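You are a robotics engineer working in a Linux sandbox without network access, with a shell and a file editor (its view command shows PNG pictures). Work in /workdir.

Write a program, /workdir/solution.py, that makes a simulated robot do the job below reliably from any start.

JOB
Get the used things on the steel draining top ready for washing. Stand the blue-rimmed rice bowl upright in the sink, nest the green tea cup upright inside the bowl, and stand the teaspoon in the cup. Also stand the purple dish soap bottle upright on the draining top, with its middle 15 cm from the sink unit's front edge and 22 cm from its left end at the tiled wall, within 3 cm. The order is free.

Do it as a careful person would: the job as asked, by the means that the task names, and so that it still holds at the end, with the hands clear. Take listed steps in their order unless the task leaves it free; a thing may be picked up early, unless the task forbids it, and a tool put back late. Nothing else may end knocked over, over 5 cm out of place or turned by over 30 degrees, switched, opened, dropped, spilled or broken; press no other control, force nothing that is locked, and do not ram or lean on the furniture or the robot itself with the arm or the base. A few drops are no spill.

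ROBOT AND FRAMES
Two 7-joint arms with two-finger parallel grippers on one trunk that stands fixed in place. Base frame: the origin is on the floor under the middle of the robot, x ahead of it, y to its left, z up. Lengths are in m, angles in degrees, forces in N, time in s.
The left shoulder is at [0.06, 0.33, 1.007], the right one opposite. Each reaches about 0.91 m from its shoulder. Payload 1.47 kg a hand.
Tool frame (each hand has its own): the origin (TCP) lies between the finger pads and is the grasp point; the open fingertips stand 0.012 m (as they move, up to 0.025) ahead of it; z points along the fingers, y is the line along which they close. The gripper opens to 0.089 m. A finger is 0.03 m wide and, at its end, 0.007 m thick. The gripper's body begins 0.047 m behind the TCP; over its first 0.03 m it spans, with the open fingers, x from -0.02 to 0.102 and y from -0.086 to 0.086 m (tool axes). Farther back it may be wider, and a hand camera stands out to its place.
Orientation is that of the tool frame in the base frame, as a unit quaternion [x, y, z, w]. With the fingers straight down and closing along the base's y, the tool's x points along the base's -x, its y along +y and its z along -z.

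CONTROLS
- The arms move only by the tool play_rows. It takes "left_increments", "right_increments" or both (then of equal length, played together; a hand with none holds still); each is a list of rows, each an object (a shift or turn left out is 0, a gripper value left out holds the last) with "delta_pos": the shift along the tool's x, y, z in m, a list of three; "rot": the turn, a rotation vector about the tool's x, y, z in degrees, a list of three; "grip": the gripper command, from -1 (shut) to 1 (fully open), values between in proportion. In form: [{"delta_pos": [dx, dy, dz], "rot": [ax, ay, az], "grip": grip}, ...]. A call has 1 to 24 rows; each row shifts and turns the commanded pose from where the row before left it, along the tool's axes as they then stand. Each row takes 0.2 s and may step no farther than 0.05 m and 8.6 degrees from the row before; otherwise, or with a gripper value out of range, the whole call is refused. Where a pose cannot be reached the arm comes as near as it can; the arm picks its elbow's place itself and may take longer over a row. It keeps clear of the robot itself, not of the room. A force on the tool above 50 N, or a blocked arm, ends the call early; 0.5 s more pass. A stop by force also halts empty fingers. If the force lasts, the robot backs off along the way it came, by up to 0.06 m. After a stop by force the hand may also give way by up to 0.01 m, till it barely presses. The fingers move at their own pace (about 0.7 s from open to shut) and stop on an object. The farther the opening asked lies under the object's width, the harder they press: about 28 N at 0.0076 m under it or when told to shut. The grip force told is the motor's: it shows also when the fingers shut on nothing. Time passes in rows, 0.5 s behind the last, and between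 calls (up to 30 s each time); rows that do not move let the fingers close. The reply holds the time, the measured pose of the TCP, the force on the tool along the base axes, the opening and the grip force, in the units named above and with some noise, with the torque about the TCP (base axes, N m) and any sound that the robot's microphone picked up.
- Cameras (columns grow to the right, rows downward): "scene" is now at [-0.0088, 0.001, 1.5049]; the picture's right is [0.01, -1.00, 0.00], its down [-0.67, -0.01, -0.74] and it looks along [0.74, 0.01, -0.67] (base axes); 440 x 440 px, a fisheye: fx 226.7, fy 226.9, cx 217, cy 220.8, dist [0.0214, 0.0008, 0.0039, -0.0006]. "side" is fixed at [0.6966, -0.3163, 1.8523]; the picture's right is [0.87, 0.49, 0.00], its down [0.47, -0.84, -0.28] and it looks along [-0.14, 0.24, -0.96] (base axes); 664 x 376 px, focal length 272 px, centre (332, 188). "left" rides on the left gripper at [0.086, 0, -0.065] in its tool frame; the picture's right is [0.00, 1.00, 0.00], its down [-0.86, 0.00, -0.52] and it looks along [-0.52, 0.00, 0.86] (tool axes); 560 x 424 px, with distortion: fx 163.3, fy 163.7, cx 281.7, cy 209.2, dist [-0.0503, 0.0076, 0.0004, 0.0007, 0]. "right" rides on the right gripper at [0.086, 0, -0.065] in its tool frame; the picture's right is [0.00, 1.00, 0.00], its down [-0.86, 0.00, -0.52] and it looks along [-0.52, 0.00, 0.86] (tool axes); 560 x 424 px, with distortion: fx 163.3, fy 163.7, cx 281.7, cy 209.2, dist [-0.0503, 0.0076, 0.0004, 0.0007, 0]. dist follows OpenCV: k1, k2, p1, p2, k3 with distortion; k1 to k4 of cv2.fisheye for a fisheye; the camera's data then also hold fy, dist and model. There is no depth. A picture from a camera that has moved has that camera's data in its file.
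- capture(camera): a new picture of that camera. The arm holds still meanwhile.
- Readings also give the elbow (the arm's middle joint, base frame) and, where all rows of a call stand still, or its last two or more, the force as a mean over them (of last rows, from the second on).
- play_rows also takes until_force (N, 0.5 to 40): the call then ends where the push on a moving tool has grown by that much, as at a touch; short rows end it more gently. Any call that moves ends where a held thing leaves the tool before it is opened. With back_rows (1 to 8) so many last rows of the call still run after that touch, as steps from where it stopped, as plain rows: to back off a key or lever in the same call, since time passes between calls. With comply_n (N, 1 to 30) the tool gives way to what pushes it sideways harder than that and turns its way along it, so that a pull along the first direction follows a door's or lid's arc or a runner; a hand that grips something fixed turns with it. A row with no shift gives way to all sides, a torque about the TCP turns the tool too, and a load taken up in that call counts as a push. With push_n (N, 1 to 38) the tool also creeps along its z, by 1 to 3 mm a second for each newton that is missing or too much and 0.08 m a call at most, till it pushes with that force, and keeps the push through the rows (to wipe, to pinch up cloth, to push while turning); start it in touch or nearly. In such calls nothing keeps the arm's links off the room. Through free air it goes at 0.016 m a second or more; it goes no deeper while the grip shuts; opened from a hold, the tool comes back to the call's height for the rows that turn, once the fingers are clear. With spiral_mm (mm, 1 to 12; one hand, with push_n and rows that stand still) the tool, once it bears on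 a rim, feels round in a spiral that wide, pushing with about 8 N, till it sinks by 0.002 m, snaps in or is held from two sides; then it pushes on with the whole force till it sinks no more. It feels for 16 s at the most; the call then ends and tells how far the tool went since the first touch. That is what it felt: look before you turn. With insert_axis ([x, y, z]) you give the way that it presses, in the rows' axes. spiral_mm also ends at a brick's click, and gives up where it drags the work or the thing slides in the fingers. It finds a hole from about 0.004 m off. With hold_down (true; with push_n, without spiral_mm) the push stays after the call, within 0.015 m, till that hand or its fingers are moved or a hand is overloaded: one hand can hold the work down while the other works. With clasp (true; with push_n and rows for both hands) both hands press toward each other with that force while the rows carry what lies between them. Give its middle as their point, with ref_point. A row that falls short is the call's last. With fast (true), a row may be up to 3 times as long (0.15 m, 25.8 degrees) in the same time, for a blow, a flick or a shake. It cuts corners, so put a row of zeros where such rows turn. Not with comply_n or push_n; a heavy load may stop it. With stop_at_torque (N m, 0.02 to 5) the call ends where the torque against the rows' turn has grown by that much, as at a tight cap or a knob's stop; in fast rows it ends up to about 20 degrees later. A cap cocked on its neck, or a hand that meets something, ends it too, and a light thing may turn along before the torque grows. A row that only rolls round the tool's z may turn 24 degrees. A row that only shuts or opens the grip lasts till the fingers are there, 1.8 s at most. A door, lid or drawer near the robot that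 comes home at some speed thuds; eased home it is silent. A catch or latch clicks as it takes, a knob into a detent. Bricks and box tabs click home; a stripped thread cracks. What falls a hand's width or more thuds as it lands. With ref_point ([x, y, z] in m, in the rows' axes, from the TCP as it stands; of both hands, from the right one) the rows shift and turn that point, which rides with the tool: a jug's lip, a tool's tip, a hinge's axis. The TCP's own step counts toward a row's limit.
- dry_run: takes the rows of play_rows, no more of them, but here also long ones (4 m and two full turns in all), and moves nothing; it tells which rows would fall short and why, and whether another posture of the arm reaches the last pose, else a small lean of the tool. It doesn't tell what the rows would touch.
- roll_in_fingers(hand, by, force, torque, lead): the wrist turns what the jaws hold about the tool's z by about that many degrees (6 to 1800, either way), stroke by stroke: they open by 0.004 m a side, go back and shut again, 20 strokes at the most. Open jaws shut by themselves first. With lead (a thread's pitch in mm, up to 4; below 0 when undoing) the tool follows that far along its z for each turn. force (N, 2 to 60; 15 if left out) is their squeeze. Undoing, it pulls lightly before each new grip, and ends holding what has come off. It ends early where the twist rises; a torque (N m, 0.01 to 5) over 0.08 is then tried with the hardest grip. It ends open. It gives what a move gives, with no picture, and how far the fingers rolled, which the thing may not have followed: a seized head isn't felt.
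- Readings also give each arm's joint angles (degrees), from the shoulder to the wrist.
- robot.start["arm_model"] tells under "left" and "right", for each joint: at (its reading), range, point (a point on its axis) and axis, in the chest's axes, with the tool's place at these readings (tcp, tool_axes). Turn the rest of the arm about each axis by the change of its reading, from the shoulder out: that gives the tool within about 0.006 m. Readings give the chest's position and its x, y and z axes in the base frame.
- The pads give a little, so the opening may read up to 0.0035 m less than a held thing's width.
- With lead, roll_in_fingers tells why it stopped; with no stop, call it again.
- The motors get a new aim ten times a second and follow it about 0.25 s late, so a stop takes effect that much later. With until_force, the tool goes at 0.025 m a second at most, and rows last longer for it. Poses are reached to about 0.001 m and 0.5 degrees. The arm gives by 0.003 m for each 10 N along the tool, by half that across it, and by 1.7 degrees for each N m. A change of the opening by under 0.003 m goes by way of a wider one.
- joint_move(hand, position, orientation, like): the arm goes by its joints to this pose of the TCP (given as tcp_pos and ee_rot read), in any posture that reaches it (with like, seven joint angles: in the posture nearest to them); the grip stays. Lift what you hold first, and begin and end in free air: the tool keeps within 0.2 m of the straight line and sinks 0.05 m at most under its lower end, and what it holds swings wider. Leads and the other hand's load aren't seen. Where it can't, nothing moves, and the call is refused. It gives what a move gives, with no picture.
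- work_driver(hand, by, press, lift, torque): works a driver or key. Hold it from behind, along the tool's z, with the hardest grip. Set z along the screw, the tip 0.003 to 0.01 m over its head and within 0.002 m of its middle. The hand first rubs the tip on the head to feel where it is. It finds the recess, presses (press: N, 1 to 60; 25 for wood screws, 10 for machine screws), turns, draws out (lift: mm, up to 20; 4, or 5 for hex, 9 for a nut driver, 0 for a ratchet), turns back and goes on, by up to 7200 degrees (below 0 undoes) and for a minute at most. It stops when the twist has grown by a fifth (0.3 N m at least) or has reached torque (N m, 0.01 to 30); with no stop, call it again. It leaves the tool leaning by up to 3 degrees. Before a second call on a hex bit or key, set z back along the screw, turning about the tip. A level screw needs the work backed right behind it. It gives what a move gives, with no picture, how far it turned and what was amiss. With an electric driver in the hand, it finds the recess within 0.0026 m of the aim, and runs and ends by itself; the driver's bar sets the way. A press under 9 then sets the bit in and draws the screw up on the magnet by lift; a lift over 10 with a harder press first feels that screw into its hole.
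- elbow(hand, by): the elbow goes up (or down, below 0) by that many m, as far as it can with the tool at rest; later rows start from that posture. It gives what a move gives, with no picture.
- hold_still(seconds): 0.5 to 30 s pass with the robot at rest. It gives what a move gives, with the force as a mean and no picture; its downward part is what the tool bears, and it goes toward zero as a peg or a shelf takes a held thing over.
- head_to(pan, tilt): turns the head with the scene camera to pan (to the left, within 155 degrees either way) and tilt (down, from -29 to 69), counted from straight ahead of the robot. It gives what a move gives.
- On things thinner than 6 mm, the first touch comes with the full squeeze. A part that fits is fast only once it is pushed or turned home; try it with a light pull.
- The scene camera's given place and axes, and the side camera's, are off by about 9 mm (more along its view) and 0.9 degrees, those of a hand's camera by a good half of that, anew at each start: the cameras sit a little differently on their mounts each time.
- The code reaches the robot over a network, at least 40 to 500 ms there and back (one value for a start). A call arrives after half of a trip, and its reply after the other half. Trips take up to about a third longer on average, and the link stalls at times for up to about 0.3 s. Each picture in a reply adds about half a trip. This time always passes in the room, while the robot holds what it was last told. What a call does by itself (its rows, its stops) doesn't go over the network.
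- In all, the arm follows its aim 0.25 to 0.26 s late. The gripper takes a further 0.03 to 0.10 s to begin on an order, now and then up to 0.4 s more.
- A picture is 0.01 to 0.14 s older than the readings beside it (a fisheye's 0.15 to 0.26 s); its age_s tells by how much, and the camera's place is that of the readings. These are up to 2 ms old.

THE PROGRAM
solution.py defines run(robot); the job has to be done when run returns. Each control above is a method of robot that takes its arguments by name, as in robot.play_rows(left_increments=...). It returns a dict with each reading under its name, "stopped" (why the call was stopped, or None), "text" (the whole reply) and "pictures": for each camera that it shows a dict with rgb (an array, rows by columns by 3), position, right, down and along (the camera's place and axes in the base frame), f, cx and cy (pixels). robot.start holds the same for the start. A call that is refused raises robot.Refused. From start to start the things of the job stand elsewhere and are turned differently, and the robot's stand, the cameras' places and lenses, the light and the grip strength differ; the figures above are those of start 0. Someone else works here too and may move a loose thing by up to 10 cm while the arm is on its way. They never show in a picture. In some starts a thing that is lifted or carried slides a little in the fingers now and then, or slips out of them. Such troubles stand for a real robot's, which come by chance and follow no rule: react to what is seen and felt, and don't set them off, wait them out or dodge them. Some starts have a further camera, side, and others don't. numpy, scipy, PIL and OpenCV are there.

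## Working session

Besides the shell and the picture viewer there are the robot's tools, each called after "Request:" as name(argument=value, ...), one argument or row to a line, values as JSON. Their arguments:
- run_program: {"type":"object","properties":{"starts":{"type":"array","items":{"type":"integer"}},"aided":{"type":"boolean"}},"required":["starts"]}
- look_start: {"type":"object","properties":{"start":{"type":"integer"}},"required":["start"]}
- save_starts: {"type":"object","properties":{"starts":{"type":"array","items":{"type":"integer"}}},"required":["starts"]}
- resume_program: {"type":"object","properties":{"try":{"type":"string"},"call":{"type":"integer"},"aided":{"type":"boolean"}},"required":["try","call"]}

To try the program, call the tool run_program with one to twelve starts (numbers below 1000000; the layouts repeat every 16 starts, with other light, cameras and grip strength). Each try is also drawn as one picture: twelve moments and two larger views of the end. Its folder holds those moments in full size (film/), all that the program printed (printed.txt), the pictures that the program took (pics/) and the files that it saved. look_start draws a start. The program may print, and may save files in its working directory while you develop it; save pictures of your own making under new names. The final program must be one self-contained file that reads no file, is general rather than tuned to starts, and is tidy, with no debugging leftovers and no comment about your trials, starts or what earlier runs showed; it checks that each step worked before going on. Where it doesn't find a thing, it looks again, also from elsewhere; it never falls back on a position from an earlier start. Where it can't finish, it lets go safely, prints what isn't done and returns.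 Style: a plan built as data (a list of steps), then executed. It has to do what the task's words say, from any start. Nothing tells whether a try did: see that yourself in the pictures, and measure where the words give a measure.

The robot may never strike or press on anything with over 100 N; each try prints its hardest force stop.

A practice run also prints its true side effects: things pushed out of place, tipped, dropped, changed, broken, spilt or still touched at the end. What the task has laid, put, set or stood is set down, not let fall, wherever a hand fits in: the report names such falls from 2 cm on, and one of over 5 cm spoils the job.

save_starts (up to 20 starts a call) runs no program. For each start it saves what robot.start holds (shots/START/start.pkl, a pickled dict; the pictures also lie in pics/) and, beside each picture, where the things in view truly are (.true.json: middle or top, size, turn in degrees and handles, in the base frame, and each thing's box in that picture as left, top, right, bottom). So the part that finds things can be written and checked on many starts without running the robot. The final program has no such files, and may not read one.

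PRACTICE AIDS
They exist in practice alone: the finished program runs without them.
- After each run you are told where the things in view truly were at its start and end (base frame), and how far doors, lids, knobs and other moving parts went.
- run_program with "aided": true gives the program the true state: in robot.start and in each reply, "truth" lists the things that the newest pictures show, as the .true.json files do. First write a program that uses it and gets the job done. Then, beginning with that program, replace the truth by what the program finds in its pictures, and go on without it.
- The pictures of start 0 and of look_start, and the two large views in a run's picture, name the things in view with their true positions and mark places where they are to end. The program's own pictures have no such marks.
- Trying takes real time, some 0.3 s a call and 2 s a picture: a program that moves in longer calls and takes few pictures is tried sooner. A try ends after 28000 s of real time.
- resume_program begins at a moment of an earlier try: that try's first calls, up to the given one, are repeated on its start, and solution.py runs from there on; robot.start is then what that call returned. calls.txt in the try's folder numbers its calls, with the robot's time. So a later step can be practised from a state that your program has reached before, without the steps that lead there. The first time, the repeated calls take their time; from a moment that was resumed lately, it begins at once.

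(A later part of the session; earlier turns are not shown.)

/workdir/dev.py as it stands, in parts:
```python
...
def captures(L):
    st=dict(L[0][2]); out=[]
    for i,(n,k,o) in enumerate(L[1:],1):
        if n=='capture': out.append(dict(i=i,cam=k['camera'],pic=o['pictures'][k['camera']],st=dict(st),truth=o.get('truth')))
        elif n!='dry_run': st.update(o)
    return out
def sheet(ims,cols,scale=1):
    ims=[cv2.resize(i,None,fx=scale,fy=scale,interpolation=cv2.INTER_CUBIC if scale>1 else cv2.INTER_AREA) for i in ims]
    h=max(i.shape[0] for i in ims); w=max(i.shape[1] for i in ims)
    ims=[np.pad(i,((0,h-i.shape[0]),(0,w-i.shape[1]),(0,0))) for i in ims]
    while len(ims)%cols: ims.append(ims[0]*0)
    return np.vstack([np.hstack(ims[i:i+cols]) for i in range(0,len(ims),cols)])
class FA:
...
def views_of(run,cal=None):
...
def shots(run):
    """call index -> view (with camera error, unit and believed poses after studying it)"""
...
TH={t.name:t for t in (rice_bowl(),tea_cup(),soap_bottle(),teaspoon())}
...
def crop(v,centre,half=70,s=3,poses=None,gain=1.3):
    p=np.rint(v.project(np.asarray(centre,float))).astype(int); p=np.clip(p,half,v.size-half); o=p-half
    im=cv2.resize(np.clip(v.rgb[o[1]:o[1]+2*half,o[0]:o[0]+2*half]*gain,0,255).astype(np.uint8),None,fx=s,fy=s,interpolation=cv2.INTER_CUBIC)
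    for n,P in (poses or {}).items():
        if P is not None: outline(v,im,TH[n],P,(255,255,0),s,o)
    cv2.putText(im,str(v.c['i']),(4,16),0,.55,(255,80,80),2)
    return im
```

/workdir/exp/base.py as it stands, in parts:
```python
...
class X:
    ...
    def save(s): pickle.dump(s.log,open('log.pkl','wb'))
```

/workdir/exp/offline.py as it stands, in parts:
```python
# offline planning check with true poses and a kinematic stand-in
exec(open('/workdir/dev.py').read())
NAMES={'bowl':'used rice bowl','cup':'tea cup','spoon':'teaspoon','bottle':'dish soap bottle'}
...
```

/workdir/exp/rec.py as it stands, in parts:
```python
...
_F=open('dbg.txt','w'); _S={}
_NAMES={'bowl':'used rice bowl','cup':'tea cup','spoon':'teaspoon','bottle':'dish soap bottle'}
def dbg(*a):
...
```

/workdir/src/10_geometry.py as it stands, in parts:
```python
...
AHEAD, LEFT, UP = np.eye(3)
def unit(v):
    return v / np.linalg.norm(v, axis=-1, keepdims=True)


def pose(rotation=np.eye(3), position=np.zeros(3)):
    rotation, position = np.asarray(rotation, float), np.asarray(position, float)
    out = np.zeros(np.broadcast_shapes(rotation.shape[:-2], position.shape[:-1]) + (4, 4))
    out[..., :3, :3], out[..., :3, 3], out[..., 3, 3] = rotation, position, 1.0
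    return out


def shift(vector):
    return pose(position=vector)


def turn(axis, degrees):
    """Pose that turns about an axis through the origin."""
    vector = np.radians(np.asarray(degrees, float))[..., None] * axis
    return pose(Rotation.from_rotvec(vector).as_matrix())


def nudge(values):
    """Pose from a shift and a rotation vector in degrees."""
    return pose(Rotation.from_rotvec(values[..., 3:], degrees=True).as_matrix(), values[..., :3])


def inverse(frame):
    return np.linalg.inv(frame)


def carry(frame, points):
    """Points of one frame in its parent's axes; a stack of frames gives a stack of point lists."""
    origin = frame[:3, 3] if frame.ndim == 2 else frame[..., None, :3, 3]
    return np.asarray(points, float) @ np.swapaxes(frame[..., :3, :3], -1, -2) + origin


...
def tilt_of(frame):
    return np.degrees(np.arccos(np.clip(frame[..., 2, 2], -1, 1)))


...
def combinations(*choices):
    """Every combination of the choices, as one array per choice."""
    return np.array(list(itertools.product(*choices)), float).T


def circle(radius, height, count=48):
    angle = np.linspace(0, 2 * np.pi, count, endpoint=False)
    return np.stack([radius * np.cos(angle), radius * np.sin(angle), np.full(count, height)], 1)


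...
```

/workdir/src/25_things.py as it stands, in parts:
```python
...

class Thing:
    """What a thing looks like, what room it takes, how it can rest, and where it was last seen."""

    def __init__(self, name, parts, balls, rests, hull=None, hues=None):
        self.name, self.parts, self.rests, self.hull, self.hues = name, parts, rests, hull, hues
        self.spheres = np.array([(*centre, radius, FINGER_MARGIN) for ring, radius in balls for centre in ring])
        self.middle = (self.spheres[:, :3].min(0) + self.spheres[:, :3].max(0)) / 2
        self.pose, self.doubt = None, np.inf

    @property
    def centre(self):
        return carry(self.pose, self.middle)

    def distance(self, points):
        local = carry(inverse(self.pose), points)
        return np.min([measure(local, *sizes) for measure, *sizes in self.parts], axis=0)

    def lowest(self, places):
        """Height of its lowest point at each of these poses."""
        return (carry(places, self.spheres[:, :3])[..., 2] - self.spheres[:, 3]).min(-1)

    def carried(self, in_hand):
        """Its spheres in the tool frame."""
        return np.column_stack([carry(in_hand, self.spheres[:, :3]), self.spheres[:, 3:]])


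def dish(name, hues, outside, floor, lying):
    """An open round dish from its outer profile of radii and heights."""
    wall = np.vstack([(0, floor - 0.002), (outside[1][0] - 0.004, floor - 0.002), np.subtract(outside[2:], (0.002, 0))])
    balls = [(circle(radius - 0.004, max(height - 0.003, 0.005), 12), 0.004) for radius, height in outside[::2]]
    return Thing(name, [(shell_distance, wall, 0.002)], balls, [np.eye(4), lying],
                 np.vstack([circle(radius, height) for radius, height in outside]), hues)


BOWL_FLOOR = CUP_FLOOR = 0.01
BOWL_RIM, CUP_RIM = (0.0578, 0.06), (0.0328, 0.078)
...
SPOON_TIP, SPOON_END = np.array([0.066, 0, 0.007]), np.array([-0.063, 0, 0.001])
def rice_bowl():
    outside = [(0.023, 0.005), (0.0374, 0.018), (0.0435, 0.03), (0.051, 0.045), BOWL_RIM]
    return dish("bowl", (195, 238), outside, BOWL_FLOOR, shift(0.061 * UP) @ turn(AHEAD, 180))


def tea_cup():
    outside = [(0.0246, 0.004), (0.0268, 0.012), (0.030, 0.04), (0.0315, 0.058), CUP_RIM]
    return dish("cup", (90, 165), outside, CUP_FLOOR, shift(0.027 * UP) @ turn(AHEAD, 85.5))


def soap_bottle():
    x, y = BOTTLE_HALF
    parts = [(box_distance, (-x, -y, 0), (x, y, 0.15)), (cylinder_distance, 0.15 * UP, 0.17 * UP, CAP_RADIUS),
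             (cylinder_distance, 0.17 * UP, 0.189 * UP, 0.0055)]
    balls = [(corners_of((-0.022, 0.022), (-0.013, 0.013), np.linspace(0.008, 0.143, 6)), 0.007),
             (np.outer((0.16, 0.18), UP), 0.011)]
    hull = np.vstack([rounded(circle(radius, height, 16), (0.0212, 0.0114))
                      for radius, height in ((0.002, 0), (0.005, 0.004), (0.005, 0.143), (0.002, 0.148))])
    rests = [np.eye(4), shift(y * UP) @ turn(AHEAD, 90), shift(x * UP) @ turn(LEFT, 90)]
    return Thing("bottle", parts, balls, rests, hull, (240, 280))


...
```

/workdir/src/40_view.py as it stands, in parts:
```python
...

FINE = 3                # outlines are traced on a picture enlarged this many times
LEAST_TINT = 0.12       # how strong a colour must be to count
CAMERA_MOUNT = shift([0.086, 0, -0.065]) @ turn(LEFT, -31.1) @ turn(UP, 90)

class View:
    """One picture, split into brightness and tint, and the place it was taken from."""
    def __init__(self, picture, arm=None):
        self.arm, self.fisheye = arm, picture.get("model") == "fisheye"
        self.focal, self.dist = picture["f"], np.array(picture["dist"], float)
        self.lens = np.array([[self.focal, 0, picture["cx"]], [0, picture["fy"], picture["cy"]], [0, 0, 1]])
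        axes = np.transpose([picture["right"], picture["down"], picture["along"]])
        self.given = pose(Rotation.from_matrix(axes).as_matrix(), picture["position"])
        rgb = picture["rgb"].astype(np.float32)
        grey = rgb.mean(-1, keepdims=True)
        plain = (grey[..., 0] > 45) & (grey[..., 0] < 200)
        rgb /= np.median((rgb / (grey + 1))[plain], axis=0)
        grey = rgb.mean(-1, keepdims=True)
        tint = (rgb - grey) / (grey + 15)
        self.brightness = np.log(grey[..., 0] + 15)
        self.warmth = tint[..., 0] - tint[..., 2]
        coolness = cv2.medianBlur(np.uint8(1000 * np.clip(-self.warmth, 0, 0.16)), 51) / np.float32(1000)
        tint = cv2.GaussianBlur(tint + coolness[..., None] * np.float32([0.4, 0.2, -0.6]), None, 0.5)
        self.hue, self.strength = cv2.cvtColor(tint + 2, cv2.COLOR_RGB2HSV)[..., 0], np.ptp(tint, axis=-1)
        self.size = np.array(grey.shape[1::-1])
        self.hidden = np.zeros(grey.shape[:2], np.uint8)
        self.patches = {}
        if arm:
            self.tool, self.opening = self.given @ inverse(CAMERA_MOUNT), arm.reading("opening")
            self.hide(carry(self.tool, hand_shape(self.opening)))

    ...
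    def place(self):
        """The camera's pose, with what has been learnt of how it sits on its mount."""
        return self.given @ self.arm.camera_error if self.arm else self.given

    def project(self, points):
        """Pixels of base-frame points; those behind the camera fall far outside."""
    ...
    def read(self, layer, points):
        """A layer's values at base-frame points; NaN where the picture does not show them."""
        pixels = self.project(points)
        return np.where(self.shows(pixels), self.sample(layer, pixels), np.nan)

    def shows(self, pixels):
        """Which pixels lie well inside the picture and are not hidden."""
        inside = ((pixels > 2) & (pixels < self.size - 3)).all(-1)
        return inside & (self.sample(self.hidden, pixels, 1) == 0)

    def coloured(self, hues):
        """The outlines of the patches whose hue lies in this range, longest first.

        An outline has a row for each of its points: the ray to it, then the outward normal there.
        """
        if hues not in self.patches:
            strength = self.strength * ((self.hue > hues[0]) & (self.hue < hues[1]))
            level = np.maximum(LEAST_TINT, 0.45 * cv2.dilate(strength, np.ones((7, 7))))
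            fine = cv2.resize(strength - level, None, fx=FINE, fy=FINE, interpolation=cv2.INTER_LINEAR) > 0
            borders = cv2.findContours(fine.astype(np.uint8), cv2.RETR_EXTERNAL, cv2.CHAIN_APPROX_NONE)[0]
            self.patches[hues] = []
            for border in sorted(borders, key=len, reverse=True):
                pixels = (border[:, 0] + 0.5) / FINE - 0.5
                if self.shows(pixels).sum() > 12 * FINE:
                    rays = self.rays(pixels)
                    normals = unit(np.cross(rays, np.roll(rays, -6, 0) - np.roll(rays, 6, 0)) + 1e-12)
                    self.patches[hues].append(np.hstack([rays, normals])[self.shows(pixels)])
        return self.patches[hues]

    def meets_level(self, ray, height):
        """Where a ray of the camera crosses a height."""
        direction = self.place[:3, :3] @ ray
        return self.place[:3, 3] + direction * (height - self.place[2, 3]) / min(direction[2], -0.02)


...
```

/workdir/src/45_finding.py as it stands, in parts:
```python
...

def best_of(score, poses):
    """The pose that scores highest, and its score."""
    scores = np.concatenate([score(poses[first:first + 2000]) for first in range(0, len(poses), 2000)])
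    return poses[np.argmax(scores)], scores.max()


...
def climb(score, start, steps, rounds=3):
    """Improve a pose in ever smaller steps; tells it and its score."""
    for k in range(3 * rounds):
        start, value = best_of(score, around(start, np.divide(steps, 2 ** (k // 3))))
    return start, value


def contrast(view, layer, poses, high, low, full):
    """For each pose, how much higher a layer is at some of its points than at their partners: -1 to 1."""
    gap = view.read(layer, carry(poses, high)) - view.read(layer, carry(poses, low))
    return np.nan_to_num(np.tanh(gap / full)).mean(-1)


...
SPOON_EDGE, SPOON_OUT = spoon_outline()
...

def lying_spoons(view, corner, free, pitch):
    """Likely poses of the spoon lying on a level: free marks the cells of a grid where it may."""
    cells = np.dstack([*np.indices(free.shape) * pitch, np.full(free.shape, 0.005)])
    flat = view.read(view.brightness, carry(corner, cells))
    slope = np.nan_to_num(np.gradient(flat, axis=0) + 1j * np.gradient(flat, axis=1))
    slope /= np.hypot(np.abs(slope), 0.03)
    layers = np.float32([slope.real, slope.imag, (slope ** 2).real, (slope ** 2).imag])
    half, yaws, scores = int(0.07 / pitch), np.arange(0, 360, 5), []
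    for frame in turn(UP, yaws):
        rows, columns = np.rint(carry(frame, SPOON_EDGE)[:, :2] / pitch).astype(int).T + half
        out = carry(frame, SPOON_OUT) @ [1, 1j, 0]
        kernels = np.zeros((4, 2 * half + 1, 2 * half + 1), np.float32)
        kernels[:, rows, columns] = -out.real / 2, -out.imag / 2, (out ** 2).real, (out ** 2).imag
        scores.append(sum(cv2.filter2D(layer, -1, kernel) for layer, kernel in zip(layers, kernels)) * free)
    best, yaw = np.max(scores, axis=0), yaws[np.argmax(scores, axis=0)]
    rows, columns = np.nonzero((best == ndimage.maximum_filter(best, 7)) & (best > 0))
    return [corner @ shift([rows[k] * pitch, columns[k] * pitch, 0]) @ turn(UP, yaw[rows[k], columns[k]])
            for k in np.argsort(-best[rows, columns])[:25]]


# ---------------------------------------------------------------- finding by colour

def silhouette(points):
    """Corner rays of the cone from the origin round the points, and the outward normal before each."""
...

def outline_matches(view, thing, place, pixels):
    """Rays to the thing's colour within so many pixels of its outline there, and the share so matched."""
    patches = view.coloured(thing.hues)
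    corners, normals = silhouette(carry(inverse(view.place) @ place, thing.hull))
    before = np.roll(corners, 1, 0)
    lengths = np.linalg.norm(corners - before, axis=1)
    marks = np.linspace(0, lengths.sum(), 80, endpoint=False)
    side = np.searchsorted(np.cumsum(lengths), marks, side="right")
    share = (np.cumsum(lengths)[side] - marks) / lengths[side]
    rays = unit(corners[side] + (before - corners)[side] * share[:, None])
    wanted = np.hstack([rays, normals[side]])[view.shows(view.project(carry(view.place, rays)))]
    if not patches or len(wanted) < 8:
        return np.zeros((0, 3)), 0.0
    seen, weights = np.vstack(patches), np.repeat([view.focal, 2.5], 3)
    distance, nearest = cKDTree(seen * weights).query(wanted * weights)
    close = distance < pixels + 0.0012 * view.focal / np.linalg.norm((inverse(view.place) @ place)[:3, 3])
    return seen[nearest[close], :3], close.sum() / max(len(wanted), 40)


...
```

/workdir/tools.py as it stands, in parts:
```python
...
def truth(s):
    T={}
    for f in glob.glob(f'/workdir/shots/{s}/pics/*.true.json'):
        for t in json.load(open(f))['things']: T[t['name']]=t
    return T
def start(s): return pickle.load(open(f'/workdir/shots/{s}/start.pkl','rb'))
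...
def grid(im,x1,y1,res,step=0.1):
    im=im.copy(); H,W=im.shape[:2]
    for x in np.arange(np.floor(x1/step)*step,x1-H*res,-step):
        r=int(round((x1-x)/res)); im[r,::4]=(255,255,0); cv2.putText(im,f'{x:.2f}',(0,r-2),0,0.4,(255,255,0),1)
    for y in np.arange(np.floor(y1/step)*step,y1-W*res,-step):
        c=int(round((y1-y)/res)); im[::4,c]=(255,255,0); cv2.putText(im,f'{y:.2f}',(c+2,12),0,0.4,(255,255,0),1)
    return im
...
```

View /workdir/pics/t.png

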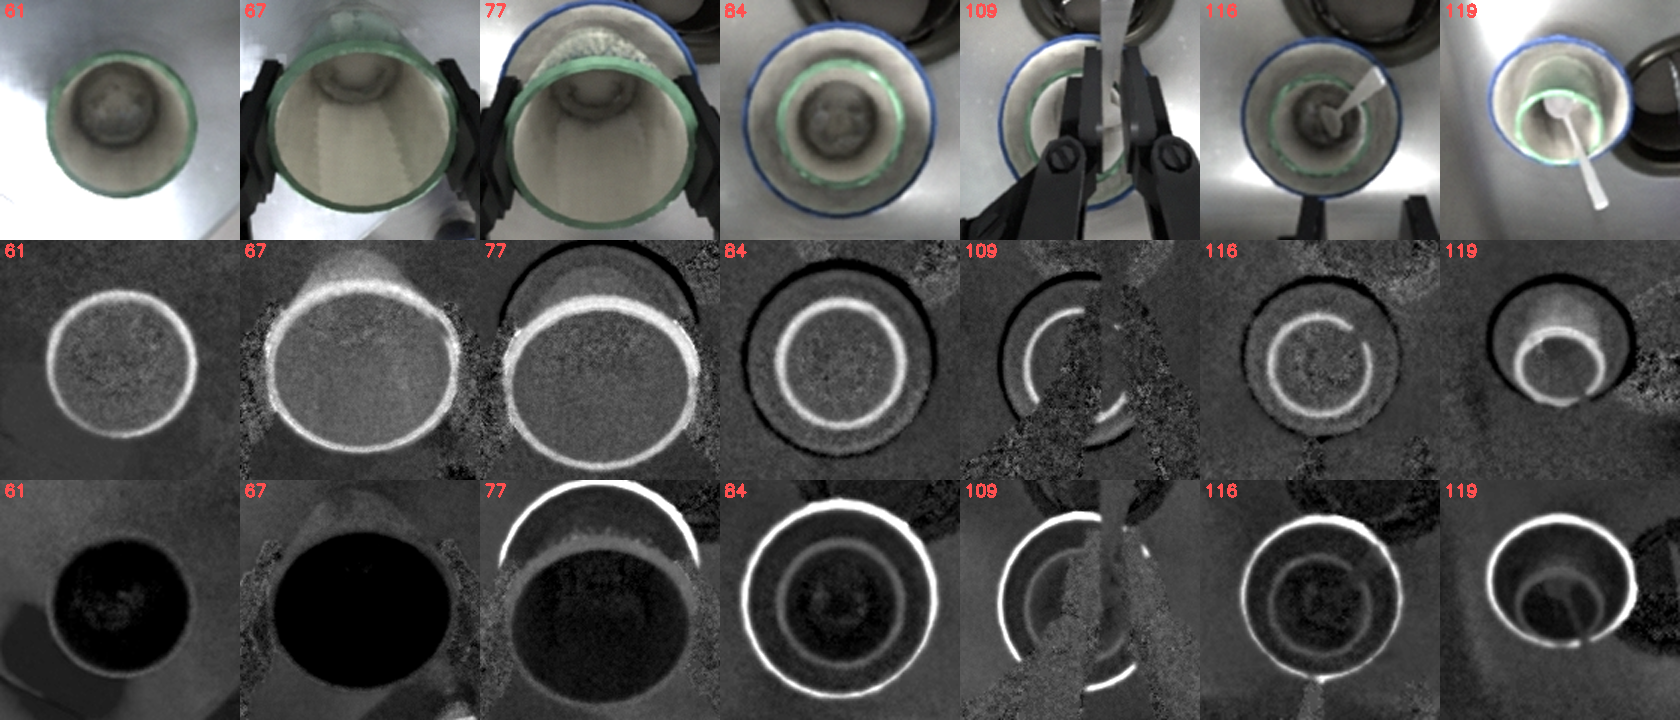

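```bash
cd /workdir; cat > /tmp/ring.py <<'E'
exec(open('/workdir/dev.py').read())
S=shots(7)
NM={'bowl':'used rice bowl','cup':'tea cup'}
def layer(v,n):
    rgb=v.rgb.astype(np.float32); grey=rgb.mean(-1,keepdims=True); plain=(grey[...,0]>45)&(grey[...,0]<200); rgb/=np.median((rgb/(grey+1))[plain],axis=0); grey=rgb.mean(-1,keepdims=True)
    t=(rgb-grey)/(grey+15)
    return cv2.GaussianBlur(t@np.float32({'cup':[-5,10,-5],'bowl':[-4,0,4]}[n]),None,.5)
def rs(v,L,r,h,poses,gap):
    i,m,o=(v.read(L,carry(poses,circle(r+s,h))) for s in (-gap,0,gap))
    a=.6*np.tanh(m-i)+.4*np.tanh(m-o)
    return np.nansum(a,-1)/np.maximum(np.isfinite(a).sum(-1),24)
for n,(r,h),mid in (('bowl',(.055,.06),.031),('cup',(.0308,.077),.039)):
  for i,v in S.items():
    t=v.truth.get(NM[n])
    if not t or not v.arm: continue
    L=layer(v,n); P=shift(np.subtract(t['centre'],[0,0,mid])); d=np.linalg.norm(P[:3,3]+h*UP-v.place[:3,3]); gap=.0015+2*d/v.focal
    if d>.42: continue
    C=P@shift(h*UP)
    if t['tilt']<1:
        best=max(((climb(lambda p:rs(v,L,rr,0,p,gap),C,[.002,.002,0,0,0,0]),rr) for rr in r+np.arange(-4,5)*.0005),key=lambda x:x[0][1])
        (F,s),rr=best
    else: F,s,rr=C,0,r
    G,s2=climb(lambda p:rs(v,L,r,0,p,gap),F,[.002,.002,.002,3,3,0],4)
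    el=np.degrees(np.arcsin((v.place[2,3]-C[2,3])/d))
    print(n,i,'d%.2f el%d'%(d,el),'r %.4f s %.2f'%(rr,s),(1000*(F-C)[:2,3]).round(1),'| free s %.2f tilt %.1f (true %d)'%(s2,tilt_of(G),t['tilt']),(1000*(carry(G,[0,0,mid-h])-t['centre'])).round(1))
E
python /tmp/ring.py
```

```text
bowl 16 d0.26 el60 r 0.0560 s 0.66 [-2.5  0.5] | free s 0.69 tilt 3.2 (true 0) [-1.3 -1.   1.5]
bowl 19 d0.18 el86 r 0.0555 s 0.88 [-0.5 -1.5] | free s 0.89 tilt 0.8 (true 0) [-0.6 -1.4  1. ]
bowl 23 d0.17 el41 r 0.0550 s 0.85 [-2.5 -3.5] | free s 0.88 tilt 1.9 (true 0) [-2.2 -3.3 -0.2]
bowl 26 d0.18 el86 r 0.0555 s 0.87 [ 0. -1.] | free s 0.88 tilt 2.1 (true 0) [ 0.3 -1.5  0.8]
bowl 30 d0.17 el40 r 0.0560 s 0.76 [-1. -1.] | free s 0.81 tilt 1.9 (true 0) [-1.5 -0.7 -0.2]
bowl 36 d0.12 el23 r 0.0550 s 0.00 [0. 0.] | free s 0.76 tilt 5.3 (true 3) [-4.7  4.2 -2.6]
bowl 42 d0.12 el22 r 0.0550 s 0.00 [0. 0.] | free s 0.74 tilt 3.8 (true 3) [-0.6 -1.9  0.2]
bowl 46 d0.12 el26 r 0.0550 s 0.00 [0. 0.] | free s 0.76 tilt 1.2 (true 1) [-2.2  0.  -0.5]
bowl 53 d0.18 el70 r 0.0555 s 0.88 [-1.5  2. ] | free s 0.88 tilt 1.9 (true 0) [-1.7  1.7  1. ]
bowl 73 d0.21 el79 r 0.0570 s 0.48 [-4.  -0.5] | free s 0.51 tilt 8.3 (true 0) [-2.3  3.3  6.8]
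bowl 77 d0.14 el73 r 0.0535 s 0.62 [1.5 0.5] | free s 0.62 tilt 4.3 (true 0) [ 1.3  0.8 -1.9]
bowl 84 d0.19 el87 r 0.0550 s 0.88 [-2.5  1. ] | free s 0.88 tilt 0.4 (true 0) [-2.4  1.   0.5]
bowl 92 d0.32 el42 r 0.0530 s 0.00 [-10.5 -10.5] | free s 0.00 tilt 23.9 (true 0) [-12.  -31.5  -8.5]
bowl 99 d0.31 el31 r 0.0530 s 0.00 [-10.5 -10.5] | free s 0.00 tilt 23.9 (true 0) [-12.  -31.5  -8.5]
bowl 105 d0.25 el82 r 0.0555 s 0.33 [-2.   1.5] | free s 0.34 tilt 6.5 (true 0) [ 0.3 -0.6  3.9]
bowl 109 d0.18 el80 r 0.0555 s 0.58 [-1.5  1. ] | free s 0.58 tilt 5.5 (true 0) [-0.7 -1.   2.6]
bowl 116 d0.23 el81 r 0.0550 s 0.73 [-2.  1.] | free s 0.75 tilt 2.5 (true 0) [-2.8  0.4  0.8]
bowl 119 d0.27 el58 r 0.0565 s 0.75 [ 0.  -2.5] | free s 0.76 tilt 1.1 (true 0) [0.2 2.2 7.3]
bowl 125 d0.35 el79 r 0.0555 s 0.54 [-2.  3.] | free s 0.55 tilt 7.1 (true 0) [-4.6  2.8  0.7]
bowl 136 d0.33 el54 r 0.0570 s 0.65 [ 3. -2.] | free s 0.67 tilt 2.4 (true 0) [-0.4  0.8  7.4]
bowl 140 d0.34 el54 r 0.0560 s 0.82 [-1.5  4. ] | free s 0.83 tilt 1.5 (true 0) [-3.4  5.9  4.1]
bowl 149 d0.36 el59 r 0.0565 s 0.80 [0.5 3. ] | free s 0.81 tilt 1.9 (true 0) [-1.5  4.1  5.2]
bowl 153 d0.32 el55 r 0.0560 s 0.88 [-1.  4.] | free s 0.89 tilt 1.6 (true 0) [-3.5  5.7  4.3]
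bowl 162 d0.35 el60 r 0.0560 s 0.89 [-2.  4.] | free s 0.89 tilt 1.7 (true 0) [-4.7  5.4  5.3]
bowl 167 d0.37 el47 r 0.0570 s 0.66 [-3.5 -2. ] | free s 0.68 tilt 3.2 (true 0) [-3.9 -0.   3.9]
cup 12 d0.37 el25 r 0.0288 s 0.00 [-10.5 -10.5] | free s 0.00 tilt 23.9 (true 0) [ -9.5 -34.   -7.7]
cup 16 d0.25 el56 r 0.0308 s 0.79 [-5.5  0. ] | free s 0.79 tilt 2.7 (true 0) [-4.2 -1.5 -1.2]
cup 19 d0.32 el30 r 0.0313 s 0.79 [-7. -1.] | free s 0.81 tilt 2.1 (true 0) [-5.7 -2.  -0.2]
cup 23 d0.19 el30 r 0.0288 s 0.00 [-10.5 -10.5] | free s 0.00 tilt 23.9 (true 0) [ -9.5 -34.   -7.7]
cup 26 d0.27 el37 r 0.0318 s 0.70 [-4.  0.] | free s 0.75 tilt 3.5 (true 0) [-2.3 -1.2  0.1]
cup 30 d0.12 el50 r 0.0288 s 0.00 [-10.5 -10.5] | free s 0.02 tilt 10.5 (true 0) [-15.9 -19.1   1.6]
cup 36 d0.11 el24 r 0.0288 s 0.00 [-10.5 -10.5] | free s 0.00 tilt 23.9 (true 0) [ -9.5 -34.   -7.7]
cup 57 d0.17 el87 r 0.0303 s 0.80 [-1.5 -0.5] | free s 0.80 tilt 2.7 (true 0) [-3.2 -0.2 -1.7]
cup 61 d0.14 el77 r 0.0303 s 0.78 [-1.  -0.5] | free s 0.77 tilt 3.2 (true 0) [-3.  -2.  -2.9]
cup 67 d0.09 el52 r 0.0308 s 0.79 [0. 0.] | free s 0.80 tilt 0.0 (true 0) [-0.2  0.  -0. ]
cup 73 d0.08 el68 r 0.0308 s 0.00 [0. 0.] | free s 0.74 tilt 11.6 (true 12) [-2.2 -1.  -1.8]
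cup 77 d0.08 el68 r 0.0308 s 0.00 [0. 0.] | free s 0.47 tilt 1.9 (true 12) [-2.   0.5  0.3]
cup 84 d0.17 el87 r 0.0308 s 0.83 [-2.5  0.5] | free s 0.84 tilt 3.2 (true 0) [-4.   2.  -0.4]
cup 92 d0.31 el38 r 0.0288 s 0.00 [-10.5 -10.5] | free s 0.00 tilt 23.9 (true 0) [ -9.5 -34.   -7.7]
cup 99 d0.30 el27 r 0.0288 s 0.00 [-10.5 -10.5] | free s 0.00 tilt 23.9 (true 0) [ -9.5 -34.   -7.7]
cup 105 d0.23 el82 r 0.0288 s 0.05 [-3. -1.] | free s 0.06 tilt 1.6 (true 0) [-0.3 -4.4 -2.8]
cup 109 d0.16 el78 r 0.0318 s 0.12 [ 0.5 -1.5] | free s 0.10 tilt 2.6 (true 0) [-2.5  0.3 -5.2]
cup 116 d0.21 el81 r 0.0308 s 0.72 [-3.   0.5] | free s 0.72 tilt 2.3 (true 0) [-1.5  0.5  0.8]
cup 119 d0.25 el55 r 0.0308 s 0.64 [-0.5 -2. ] | free s 0.65 tilt 1.7 (true 0) [-1.5 -3.  -0.7]
cup 125 d0.32 el78 r 0.0308 s 0.63 [-3.   2.5] | free s 0.63 tilt 8.0 (true 0) [-6.2  6.7 -1.6]
cup 136 d0.31 el52 r 0.0308 s 0.52 [ 1.  -0.5] | free s 0.55 tilt 7.2 (true 0) [ 5.7 -5.7 -2.3]
cup 140 d0.32 el51 r 0.0308 s 0.73 [-3.  4.] | free s 0.74 tilt 2.5 (true 0) [-0.7  2.7 -1.7]
cup 149 d0.34 el56 r 0.0308 s 0.71 [-1.  3.] | free s 0.72 tilt 3.0 (true 0) [ 1.   2.  -0.7]
cup 153 d0.30 el52 r 0.0308 s 0.79 [-2.5  3.5] | free s 0.80 tilt 2.7 (true 0) [ 0.1  2.7 -1.7]
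cup 162 d0.32 el58 r 0.0308 s 0.81 [-3.  4.] | free s 0.81 tilt 1.5 (true 0) [-2.2  3.7  0. ]
cup 167 d0.35 el44 r 0.0318 s 0.59 [-4.  -1.5] | free s 0.67 tilt 8.6 (true 0) [ 3.2 -7.1 -3.3]
```

```bash
cd /workdir; cat > /tmp/v.py <<'E'
exec(open('/workdir/dev.py').read())
V=[v for v in views_of(6,'cal6.pkl') if v.arm]
c=np.array(truth(0)['dish soap bottle']['centre'])
V=[(v,c) for v in V if v.shows(v.project(c[None]))[0] and np.linalg.norm(c-v.place[:3,3])<.4]
V=sorted(V,key=lambda x:np.linalg.norm(c-x[0].place[:3,3]))[:4]
S=shots(7); V.append((S[128],np.array(S[128].truth['dish soap bottle']['centre'])))
for s in range(32):
    st=start(s); a=FA('right'); a.st=st; v=View(st['pictures']['right'],a); v.rgb=st['pictures']['right']['rgb']; v.c={'i':s}; c=np.array(truth(s)['dish soap bottle']['centre'])
    if v.shows(v.project(c[None]))[0] and len(V)<8 and s>7: V.append((v,c))
ims=[];g=[];b=[]
for v,c in V:
    half=80; s=100/half
    ims.append(crop(v,c,half,s,gain=1.5))
    rgb=v.rgb.astype(np.float32); grey=rgb.mean(-1,keepdims=True); plain=(grey[...,0]>45)&(grey[...,0]<200); rgb/=np.median((rgb/(grey+1))[plain],axis=0); grey=rgb.mean(-1,keepdims=True)
    t=cv2.GaussianBlur((rgb-grey)/(grey+15),None,.6)
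    print(np.median(t[tuple(np.rint(v.project(c+np.outer(np.linspace(-.05,.04,9),UP))).astype(int).T[::-1])],0))
    for L,out in ((t@np.float32([.5,-1,.5]),g),(v.strength*((v.hue>240)&(v.hue<280)),b)):
        v.rgb=np.repeat(np.clip(60+L*(700 if out is g else 400),0,255)[...,None],3,-1); out.append(crop(v,c,half,s,gain=1))
save('t',sheet(ims+g+b,8))
E
python /tmp/v.py
```

```text
[-0.101  -0.2634  0.3645]
[-0.0987 -0.2633  0.3639]
[-0.1067 -0.2744  0.3783]
[-0.1134 -0.2651  0.3746]
[-0.0885 -0.2512  0.3397]
[-0.1007 -0.232   0.3327]
[-0.0855 -0.1995  0.285 ]
[-0.1125 -0.2731  0.3813]
```

View /workdir/pics/t.png

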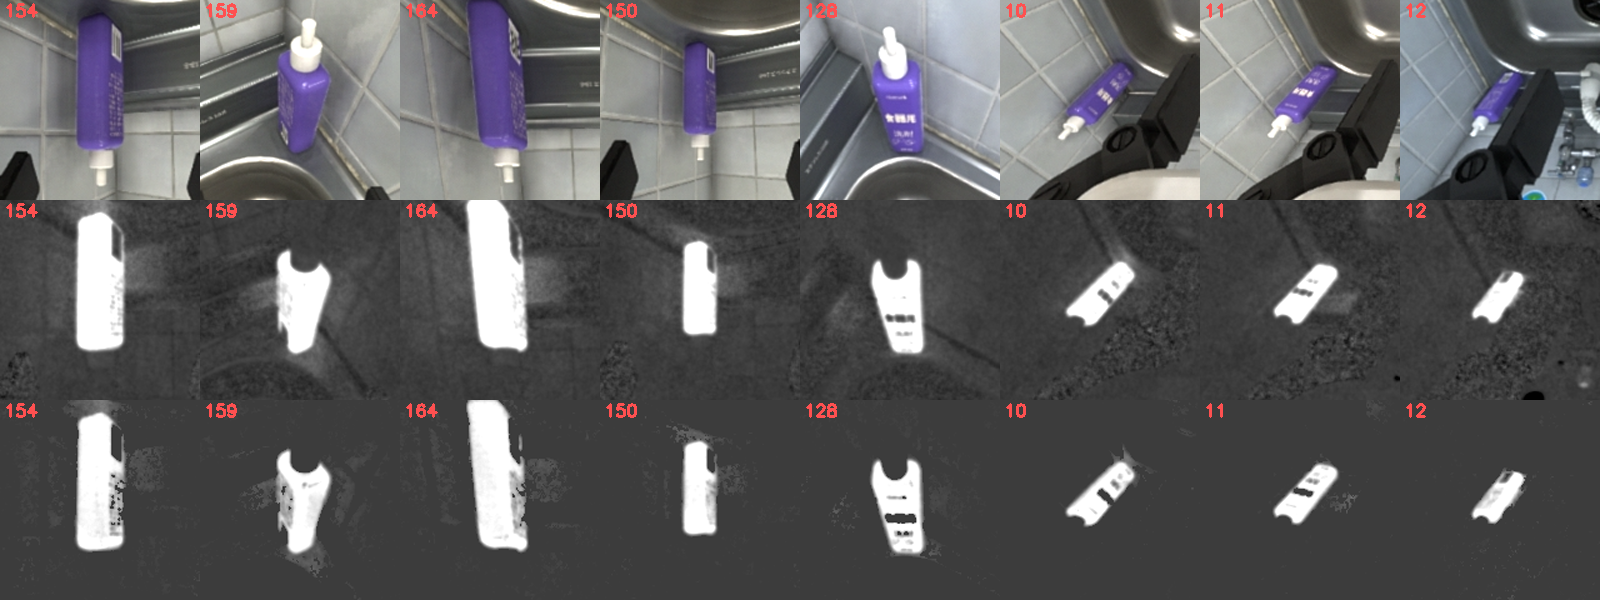

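```bash
cd /workdir; python - <<'E'
p='src/25_things.py'; s=open(p).read()
s=s.replace('''

class Thing:''','''
# How a coloured thing shows: the points that its outline runs round, the weights of red, green and
# blue that bring its colour out, and how that colour runs from inside the outline to outside it.
Look = namedtuple("Look", "hull colour profile")
RIM, EDGE = (-0.6, 1, -0.4), (1, 0, -1)


class Thing:''')
s=s.replace('''rests, hull=None, hues=None):
        self.name, self.parts, self.rests, self.hull, self.hues = name, parts, rests, hull, hues''','''rests, look=None):
        self.name, self.parts, self.rests, self.look = name, parts, rests, look''')
s=s.replace('def dish(name, hues, outside','def dish(name, colour, outside')
s=s.replace('''    return Thing(name, [(shell_distance, wall, 0.002)], balls, [np.eye(4), lying],
                 np.vstack([circle(radius, height) for radius, height in outside]), hues)''','''    rim = circle(wall[-1, 0], wall[-1, 1] - 0.0005)
    return Thing(name, [(shell_distance, wall, 0.002)], balls, [np.eye(4), lying], Look(rim, colour, RIM))''')
s=s.replace('"bowl", (195, 238),','"bowl", (-5, 0, 5),').replace('"cup", (90, 165),','"cup", (-6, 12, -6),').replace('rests, hull, (240, 280))','rests, Look(hull, (2, -4, 2), EDGE))')
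s=s.replace('BOWL_FLOOR = CUP_FLOOR = 0.01','BOWL_FLOOR, CUP_FLOOR = 0.008, 0.008')
open(p,'w').write(s)

p='src/40_view.py'; s=open(p).read()
s=s.replace('''FINE = 3                # outlines are traced on a picture enlarged this many times
LEAST_TINT = 0.12       # how strong a colour must be to count
''','')
a=s.index("        tint = (rgb - grey) / (grey + 15)"); b=s.index("        self.size = ")
s=s[:a]+'''        self.brightness = np.log(grey[..., 0] + 15)
        self.tint = cv2.GaussianBlur((rgb - grey) / (grey + 30), None, 0.5)
        self.warmth = self.coloured((1.2, 0, -1.2))
'''+s[b:]
s=s.replace("        self.patches = {}\n","")
a=s.index("    def coloured("); b=s.index("    def meets_level")
s=s[:a]+'''    def coloured(self, colour):
        """A layer that is about 1 or more where the picture has this colour, and 0 where it is grey."""
        return self.tint @ np.float32(colour)

'''+s[b:]
open(p,'w').write(s)

p='src/45_finding.py'; s=open(p).read()
a=s.index("def outline_matches"); 
s=s[:a]+'''def outline_matches(view, thing, place, reach):
    """Rays to the thing's real outline within reach (pixels) of where it would run there, and the share so met."""
    hull = carry(inverse(view.place) @ place, thing.look.hull)
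    corners, normals = silhouette(hull)
    before = np.roll(corners, 1, 0)
    lengths = np.linalg.norm(corners - before, axis=1)
    marks = np.linspace(0, lengths.sum(), 80, endpoint=False)
    side = np.searchsorted(np.cumsum(lengths), marks, side="right")
    share = (np.cumsum(lengths)[side] - marks) / lengths[side]
    rays = unit(corners[side] + (before - corners)[side] * share[:, None])
    millimetre = 0.001 * view.focal / np.linalg.norm(hull.mean(0))
    gap, reach = int(4 + 3 * millimetre), int(2 * (reach + 0.7 * millimetre))
    steps = np.arange(-reach - 2 * gap, reach + 2 * gap + 1)
    probes = rays[:, None] + normals[side, None] * steps[:, None] / (2 * view.focal)
    values = view.read(view.coloured(thing.look.colour), carry(view.place, probes))
    values = ndimage.convolve1d(values, np.hanning(gap // 2 * 2 + 1) / (gap // 2), axis=1)
    response = sum(weight * np.roll(values, k * gap, 1) for k, weight in zip((1, 0, -1), thing.look.profile))
    peaks = (response > np.maximum(np.roll(response, 1, 1), np.roll(response, -1, 1))) & (response > LEAST_TINT)
    merit = np.where(peaks & (np.abs(steps) <= reach), response * (1 - 0.4 * np.abs(steps) / reach), 0)
    met = np.flatnonzero(merit.max(1) > 0)
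    shown = np.isfinite(response[:, len(steps) // 2]).sum()
    return unit(probes[met, merit.argmax(1)[met]]), min(len(met) / max(shown, 32), 1)


def fit_outline(view, thing, start, freedom, pivot=None, gates=(12, 5, 2.5)):
    """Fit the thing to its coloured outline; tells its pose and the share of the outline that matches.

    freedom is how far it may well lie off along and about the axes of pivot (the base's, at its middle).
    """
    pivot = shift(carry(start, thing.middle)) if pivot is None else pivot
    spread = np.diag(freedom)[np.asarray(freedom) > 0]
    values, to_camera, in_pivot = np.zeros(len(spread)), inverse(view.place), inverse(pivot) @ start

    def placed(values):
        return pivot @ nudge(values @ spread) @ in_pivot

    def misfit(values, rays):
        normals = silhouette(carry(to_camera @ placed(values), thing.look.hull))[1]
        return np.concatenate([(rays @ normals.T).max(1) * view.focal, values])

    for gate in gates:
        rays, _ = outline_matches(view, thing, placed(values), gate)
        if len(rays) < 12:
            return start, 0.0
        values = least_squares(misfit, values + 1e-3, args=(rays,), loss="soft_l1", f_scale=gate / 6,
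                               diff_step=1e-3, max_nfev=10).x
    return placed(values), outline_matches(view, thing, placed(values), 1)[1]


def standing_dishes(view, dish, corner, free):
    """Likely poses of the dish upright on a level: free marks the cells of a grid where it may stand."""
    radius, _, height = dish.look.hull[0]
    flat = np.tanh(np.nan_to_num(flattened(view, view.coloured(dish.look.colour), corner, free.shape, height)))
    half = int(radius / PITCH) + 5
    off_rim = np.hypot(*(np.indices((2 * half + 1,) * 2) - half)) - radius / PITCH
    kernel = (1 - (off_rim / 1.5) ** 2) * np.exp(-(off_rim / 1.5) ** 2 / 2)
    scores = cv2.filter2D(flat, -1, kernel) * free
    return [corner @ shift([row * PITCH, column * PITCH, 0]) for row, column in summits(scores, 2)]


def patch_middles(view, colour):
    """Rays to the middles of the largest patches of a colour."""
    mask = cv2.morphologyEx(np.uint8(view.coloured(colour) > 2 * LEAST_TINT), cv2.MORPH_CLOSE, np.ones((7, 7)))
    _, _, sizes, middles = cv2.connectedComponentsWithStats(mask * (view.hidden == 0))
    return [view.rays(middles[k])[0] for k in 1 + np.argsort(-sizes[1:, -1])[:2] if sizes[k, -1] > 60]


'''
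s=s.replace('''def best_of(score''','''PITCH = 0.002           # of the grids on which a level is searched
LEAST_TINT = 0.3        # how strong a colour must be to count


def best_of(score''',1)
s=s.replace('''def contrast(''','''def flattened(view, layer, corner, shape, height):
    """A layer of the picture as it lies on a level grid."""
    return view.read(layer, carry(corner, np.dstack([*np.indices(shape) * PITCH, np.full(shape, height)])))


def summits(scores, most):
    """Rows and columns of the highest peaks."""
    cells = np.argwhere((scores == ndimage.maximum_filter(scores, 7)) & (scores > 0))
    return cells[np.argsort(-scores[tuple(cells.T)])[:most]]


def contrast(''',1)
s=s.replace("def lying_spoons(view, corner, free, pitch):","def lying_spoons(view, corner, free):")
s=s.replace('''    cells = np.dstack([*np.indices(free.shape) * pitch, np.full(free.shape, 0.005)])
    flat = view.read(view.brightness, carry(corner, cells))
''','''    flat = flattened(view, view.brightness, corner, free.shape, 0.005)
''')
a=s.index("    best, yaw = np.max(scores"); b=s.index("# ---------------------------------------------------------------- finding by colour")
s=s[:a]+'''    yaw = yaws[np.argmax(scores, axis=0)]
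    return [corner @ shift([row * PITCH, column * PITCH, 0]) @ turn(UP, yaw[row, column])
            for row, column in summits(np.max(scores, axis=0), 20)]


'''+s[b:]
s=s.replace("/ pitch","/ PITCH")
open(p,'w').write(s)
E
sed -i 's/th\.hull/th.look.hull/' dev.py
cat > /tmp/t4.py <<'E'
exec(open('/workdir/dev.py').read())
NM={'bowl':'used rice bowl','cup':'tea cup','bottle':'dish soap bottle'}; MID={'bowl':.031,'cup':.039,'bottle':.094}
S=shots(7); rng=np.random.default_rng(0)
for n in ('bowl','cup','bottle'):
  for i,v in S.items():
    t=v.truth.get(NM[n])
    if not t or not v.arm: continue
    th=TH[n]; P=shift(np.subtract(t['centre'],[0,0,MID[n]]))@turn(UP,t['yaw']); d=np.linalg.norm(P[:3,3]-v.place[:3,3])
    if not v.shows(v.project(carry(P,th.look.hull))).mean()>.2 or d>.5: continue
    held=v.opening<.07 and d<.17 and i in (36,42,46,67,73,77)
    t0=time.time()
    if held: F,m=fit_outline(v,th,P@nudge(np.array([.004,.004,.004,0,0,0])),[.01,.003,.01,5,15,10],v.tool)
    else: F,m=fit_outline(v,th,P@shift([.006,.006,0]),[.05,.05,0,0,0,40])
    lev=.8 if P[2,3]>.75 else .64; g=''
    if n!='bottle' and not held:
        c=standing_dishes(v,th,v.unit@shift([-.04,-.54,lev]),np.ones((290,540),bool)); g=['%.0f/%.2f'%(1000*np.linalg.norm((x-P)[:2,3]),fit_outline(v,th,x,[.05,.05,0,0,0,0])[1]) for x in c]
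    print(n,i,'d%.2f'%d,'HELD' if held else '','m %.2f'%m,(1000*(carry(F,[0,0,MID[n]])-t['centre'])).round(1),'tilt %.1f/%d'%(tilt_of(F),t['tilt']),*g,'%.2fs'%(time.time()-t0))
E
python /tmp/t4.py
```

```text
bowl 16 d0.32  m 1.00 [-2.3  0.2  0. ] tilt 0.0/0 3/1.00 112/0.14 0.25s
bowl 19 d0.24  m 1.00 [-0.7 -1.7  0. ] tilt 0.0/0 2/1.00 110/0.17 0.26s
bowl 23 d0.21  m 1.00 [-1.7 -2.1  0. ] tilt 0.0/0 4/1.00 113/0.00 0.28s
bowl 26 d0.24  m 1.00 [-0.1 -1.4  0. ] tilt 0.0/0 1/1.00 162/0.26 0.20s
bowl 30 d0.22  m 1.00 [-1.  -0.7  0. ] tilt 0.0/0 1/1.00 111/0.00 0.15s
bowl 36 d0.15 HELD m 1.00 [-3.5  1.  -0.6] tilt 4.1/3 0.14s
bowl 42 d0.15 HELD m 1.00 [-1.3  0.7 -0.3] tilt 3.9/3 0.16s
bowl 46 d0.15 HELD m 1.00 [-2.5  0.5  0.3] tilt 1.0/1 0.07s
bowl 53 d0.23  m 0.99 [-1.6  2.3  0. ] tilt 0.0/0 3/0.99 108/0.00 0.32s
bowl 73 d0.27  m 0.60 [-2.1  0.3  0. ] tilt 0.0/0 2/0.62 108/0.00 0.27s
bowl 77 d0.20  m 0.64 [-1.4 -0.   0. ] tilt 0.0/0 2/0.63 34/0.00 0.18s
bowl 84 d0.25  m 1.00 [-2.5  0.9  0. ] tilt 0.0/0 2/1.00 107/0.00 0.21s
bowl 105 d0.31  m 0.44 [-2.1  1.5  0. ] tilt 0.0/0 3/0.44 108/0.00 0.19s
bowl 109 d0.24  m 0.66 [-1.5  0.8  0. ] tilt 0.0/0 0/0.66 109/0.00 0.16s
bowl 116 d0.29  m 1.00 [-2.5  0.9  0. ] tilt 0.0/0 2/1.00 107/0.00 0.15s
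bowl 119 d0.32  m 0.97 [-0.3 -2.6  0. ] tilt 0.0/0 2/0.97 110/0.00 0.19s
bowl 125 d0.41  m 0.97 [-2.3  3.   0. ] tilt 0.0/0 3/0.96 107/0.00 0.28s
bowl 136 d0.38  m 0.93 [ 2.  -1.5  0. ] tilt 0.0/0 3/0.90 108/0.06 0.19s
bowl 140 d0.39  m 0.97 [-1.5  3.8  0. ] tilt 0.0/0 4/0.97 216/0.00 0.21s
bowl 149 d0.42  m 0.99 [0.5 2.7 0. ] tilt 0.0/0 2/0.97 109/0.00 0.36s
bowl 153 d0.37  m 0.97 [-1.2  3.7  0. ] tilt 0.0/0 4/0.99 111/0.00 0.17s
bowl 162 d0.40  m 0.97 [-2.   3.9  0. ] tilt 0.0/0 4/0.97 112/0.10 0.18s
bowl 167 d0.42  m 0.80 [-2.4 -0.3  0. ] tilt 0.0/0 2/0.80 182/0.00 0.23s
cup 16 d0.32  m 1.00 [-5.3 -0.1  0. ] tilt 0.0/0 6/1.00 243/0.00 0.31s
cup 19 d0.36  m 0.95 [-7.9 -0.9  0. ] tilt 0.0/0 7/0.97 276/0.26 0.34s
cup 26 d0.32  m 0.93 [-4.1  0.1  0. ] tilt 0.0/0 2/0.91 200/0.28 0.45s
cup 57 d0.25  m 1.00 [-1.6 -0.3  0. ] tilt 0.0/0 2/1.00 167/0.00 0.37s
cup 61 d0.21  m 1.00 [-1.1 -0.5  0. ] tilt 0.0/0 0/1.00 58/0.00 0.39s
cup 67 d0.16 HELD m 0.95 [1.8 1.3 1.2] tilt 2.7/0 0.19s
cup 73 d0.16 HELD m 0.87 [  3.6 -13.7  13.5] tilt 35.8/12 0.20s
cup 77 d0.16 HELD m 0.70 [ 8.2  4.3 11.2] tilt 4.6/12 0.22s
cup 84 d0.24  m 1.00 [-2.8  0.7  0. ] tilt 0.0/0 3/1.00 12/1.00 0.43s
cup 109 d0.23  m 0.00 [ 5.7 -6.3  0. ] tilt 0.0/0 16/0.59 90/0.00 0.13s
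cup 116 d0.28  m 0.95 [-2.9  0.5  0. ] tilt 0.0/0 4/0.93 16/0.93 0.30s
cup 119 d0.31  m 0.94 [-0.6 -2.2  0. ] tilt 0.0/0 7/0.96 24/0.24 0.38s
cup 125 d0.40  m 0.92 [-2.8  2.7  0. ] tilt 0.0/0 5/0.91 90/0.00 0.33s
cup 136 d0.37  m 0.91 [ 0.8 -0.6  0. ] tilt 0.0/0 8/0.86 25/0.21 0.37s
cup 140 d0.38  m 0.97 [-2.9  4.2  0. ] tilt 0.0/0 2/0.97 32/0.25 0.38s
cup 149 d0.41  m 0.99 [-1.   3.1  0. ] tilt 0.0/0 4/0.99 28/0.16 0.40s
cup 153 d0.37  m 0.99 [-2.6  3.7  0. ] tilt 0.0/0 4/0.99 31/0.24 0.31s
cup 162 d0.39  m 0.97 [-3.1  3.6  0. ] tilt 0.0/0 4/0.99 29/0.28 0.40s
cup 167 d0.41  m 0.94 [-4.  -0.2  0. ] tilt 0.0/0 7/0.77 34/0.24 0.42s
bottle 5 d0.38  m 0.59 [-1.7  0.7  0. ] tilt 0.0/0 0.09s
bottle 105 d0.42  m 0.59 [-3.7  6.2  0. ] tilt 0.0/0 0.13s
bottle 128 d0.42  m 0.86 [-4.   5.9  0. ] tilt 0.0/0 0.11s
```

```bash
cd /workdir; cat > /tmp/t5.py <<'E'
exec(open('/workdir/dev.py').read())
S=shots(7)
def parts(view,poses,gap,layers):
    ways=np.array([SPOON_OUT,np.cross(UP,SPOON_OUT)])
    probes=np.array([SPOON_EDGE-gap*ways,SPOON_EDGE+gap*ways]).reshape(-1,3)
    A=B=0
    for L in layers:
        values=view.read(L,carry(poses,probes)).reshape(len(poses),2,2,4,-1)
        across,along=np.moveaxis(values[:,0]-values[:,1],1,0); A=A+across**2; B=B+along**2
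    ag=(A-B)/(A+B+.05**2)
    return np.nansum(ag,-1)/np.maximum(np.isfinite(ag).sum(-1),8)
def incup(cup):
    az,a,b,roll=combinations(range(0,360,3),np.arange(-.016,.011,.004),(-.008,0,.008),(0,60,120,180,240,300))
    tip=np.column_stack([a,b,0*a+CUP_FLOOR]); d=unit(tip-[.028,0,.078])
    side=unit(np.cross(UP,d)); R=np.stack([d,side,np.cross(d,side)],-1)
    return cup@turn(UP,az)@pose(R,tip)@turn(AHEAD,roll)@shift(-SPOON_TIP)
ims=[]
for i in (84,116,119,125,136,140,153,167):
    v=S[i]; P=shift(np.subtract(v.truth['tea cup']['centre'],[0,0,.039])); P,_=fit_outline(v,TH['cup'],P,[.05,.05,0,0,0,0]); G=incup(P)
    out=[]
    for layers in ([v.brightness],[v.brightness,v.warmth]):
        t0=time.time()
        sc=lambda p: np.maximum(parts(v,p,.002,layers)[:,:2],.02).prod(-1)**.5
        F,s=best_of(sc,G); F,s2=climb(sc,F,[0,.001,.001,10,1,1],2)
        out+=['%.2f %.2f'%(s,s2),(1000*(F[:3,3]-[.525,-.123,.713])).round(),'%.1fs'%(time.time()-t0)]
    print(i,*out); ims.append(crop(v,P[:3,3]+.08*UP,50,3,{'spoon':F},1.5))
for i in (136,140,153): ims.append(crop(S[i],S[i].poses['spoon'][:3,3],100,1.5,{'spoon':S[i].poses['spoon']},1))
ims.append(crop(S[140],S[140].poses['spoon'][:3,3],100,1.5,None,1))
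save('t',sheet(ims,4))
E
python /tmp/t5.py
```

```text
84 0.57 0.62 [10.  5.  5.] 1.0s 0.61 0.73 [16. 27.  4.] 1.8s
116 0.86 0.93 [-3.  3.  7.] 0.8s 0.86 0.93 [-3.  3.  7.] 1.6s
119 0.96 0.98 [-25.  42.   1.] 0.9s 0.96 0.98 [-25.  42.   1.] 1.7s
125 0.76 0.84 [14. 19.  6.] 0.8s 0.78 0.93 [10. 25.  7.] 1.7s
136 0.83 0.86 [-4.  7.  3.] 0.9s 0.85 0.93 [-38.  15.   1.] 1.5s
140 0.93 0.94 [-41.  24.  -1.] 0.9s 0.93 0.95 [-41.  24.  -1.] 1.7s
153 0.88 0.91 [-42.  20.  -1.] 0.8s 0.91 0.93 [-41.  24.  -2.] 1.6s
167 0.87 0.91 [-8.  2.  2.] 0.8s 0.87 0.91 [-7.  2.  2.] 1.7s
```

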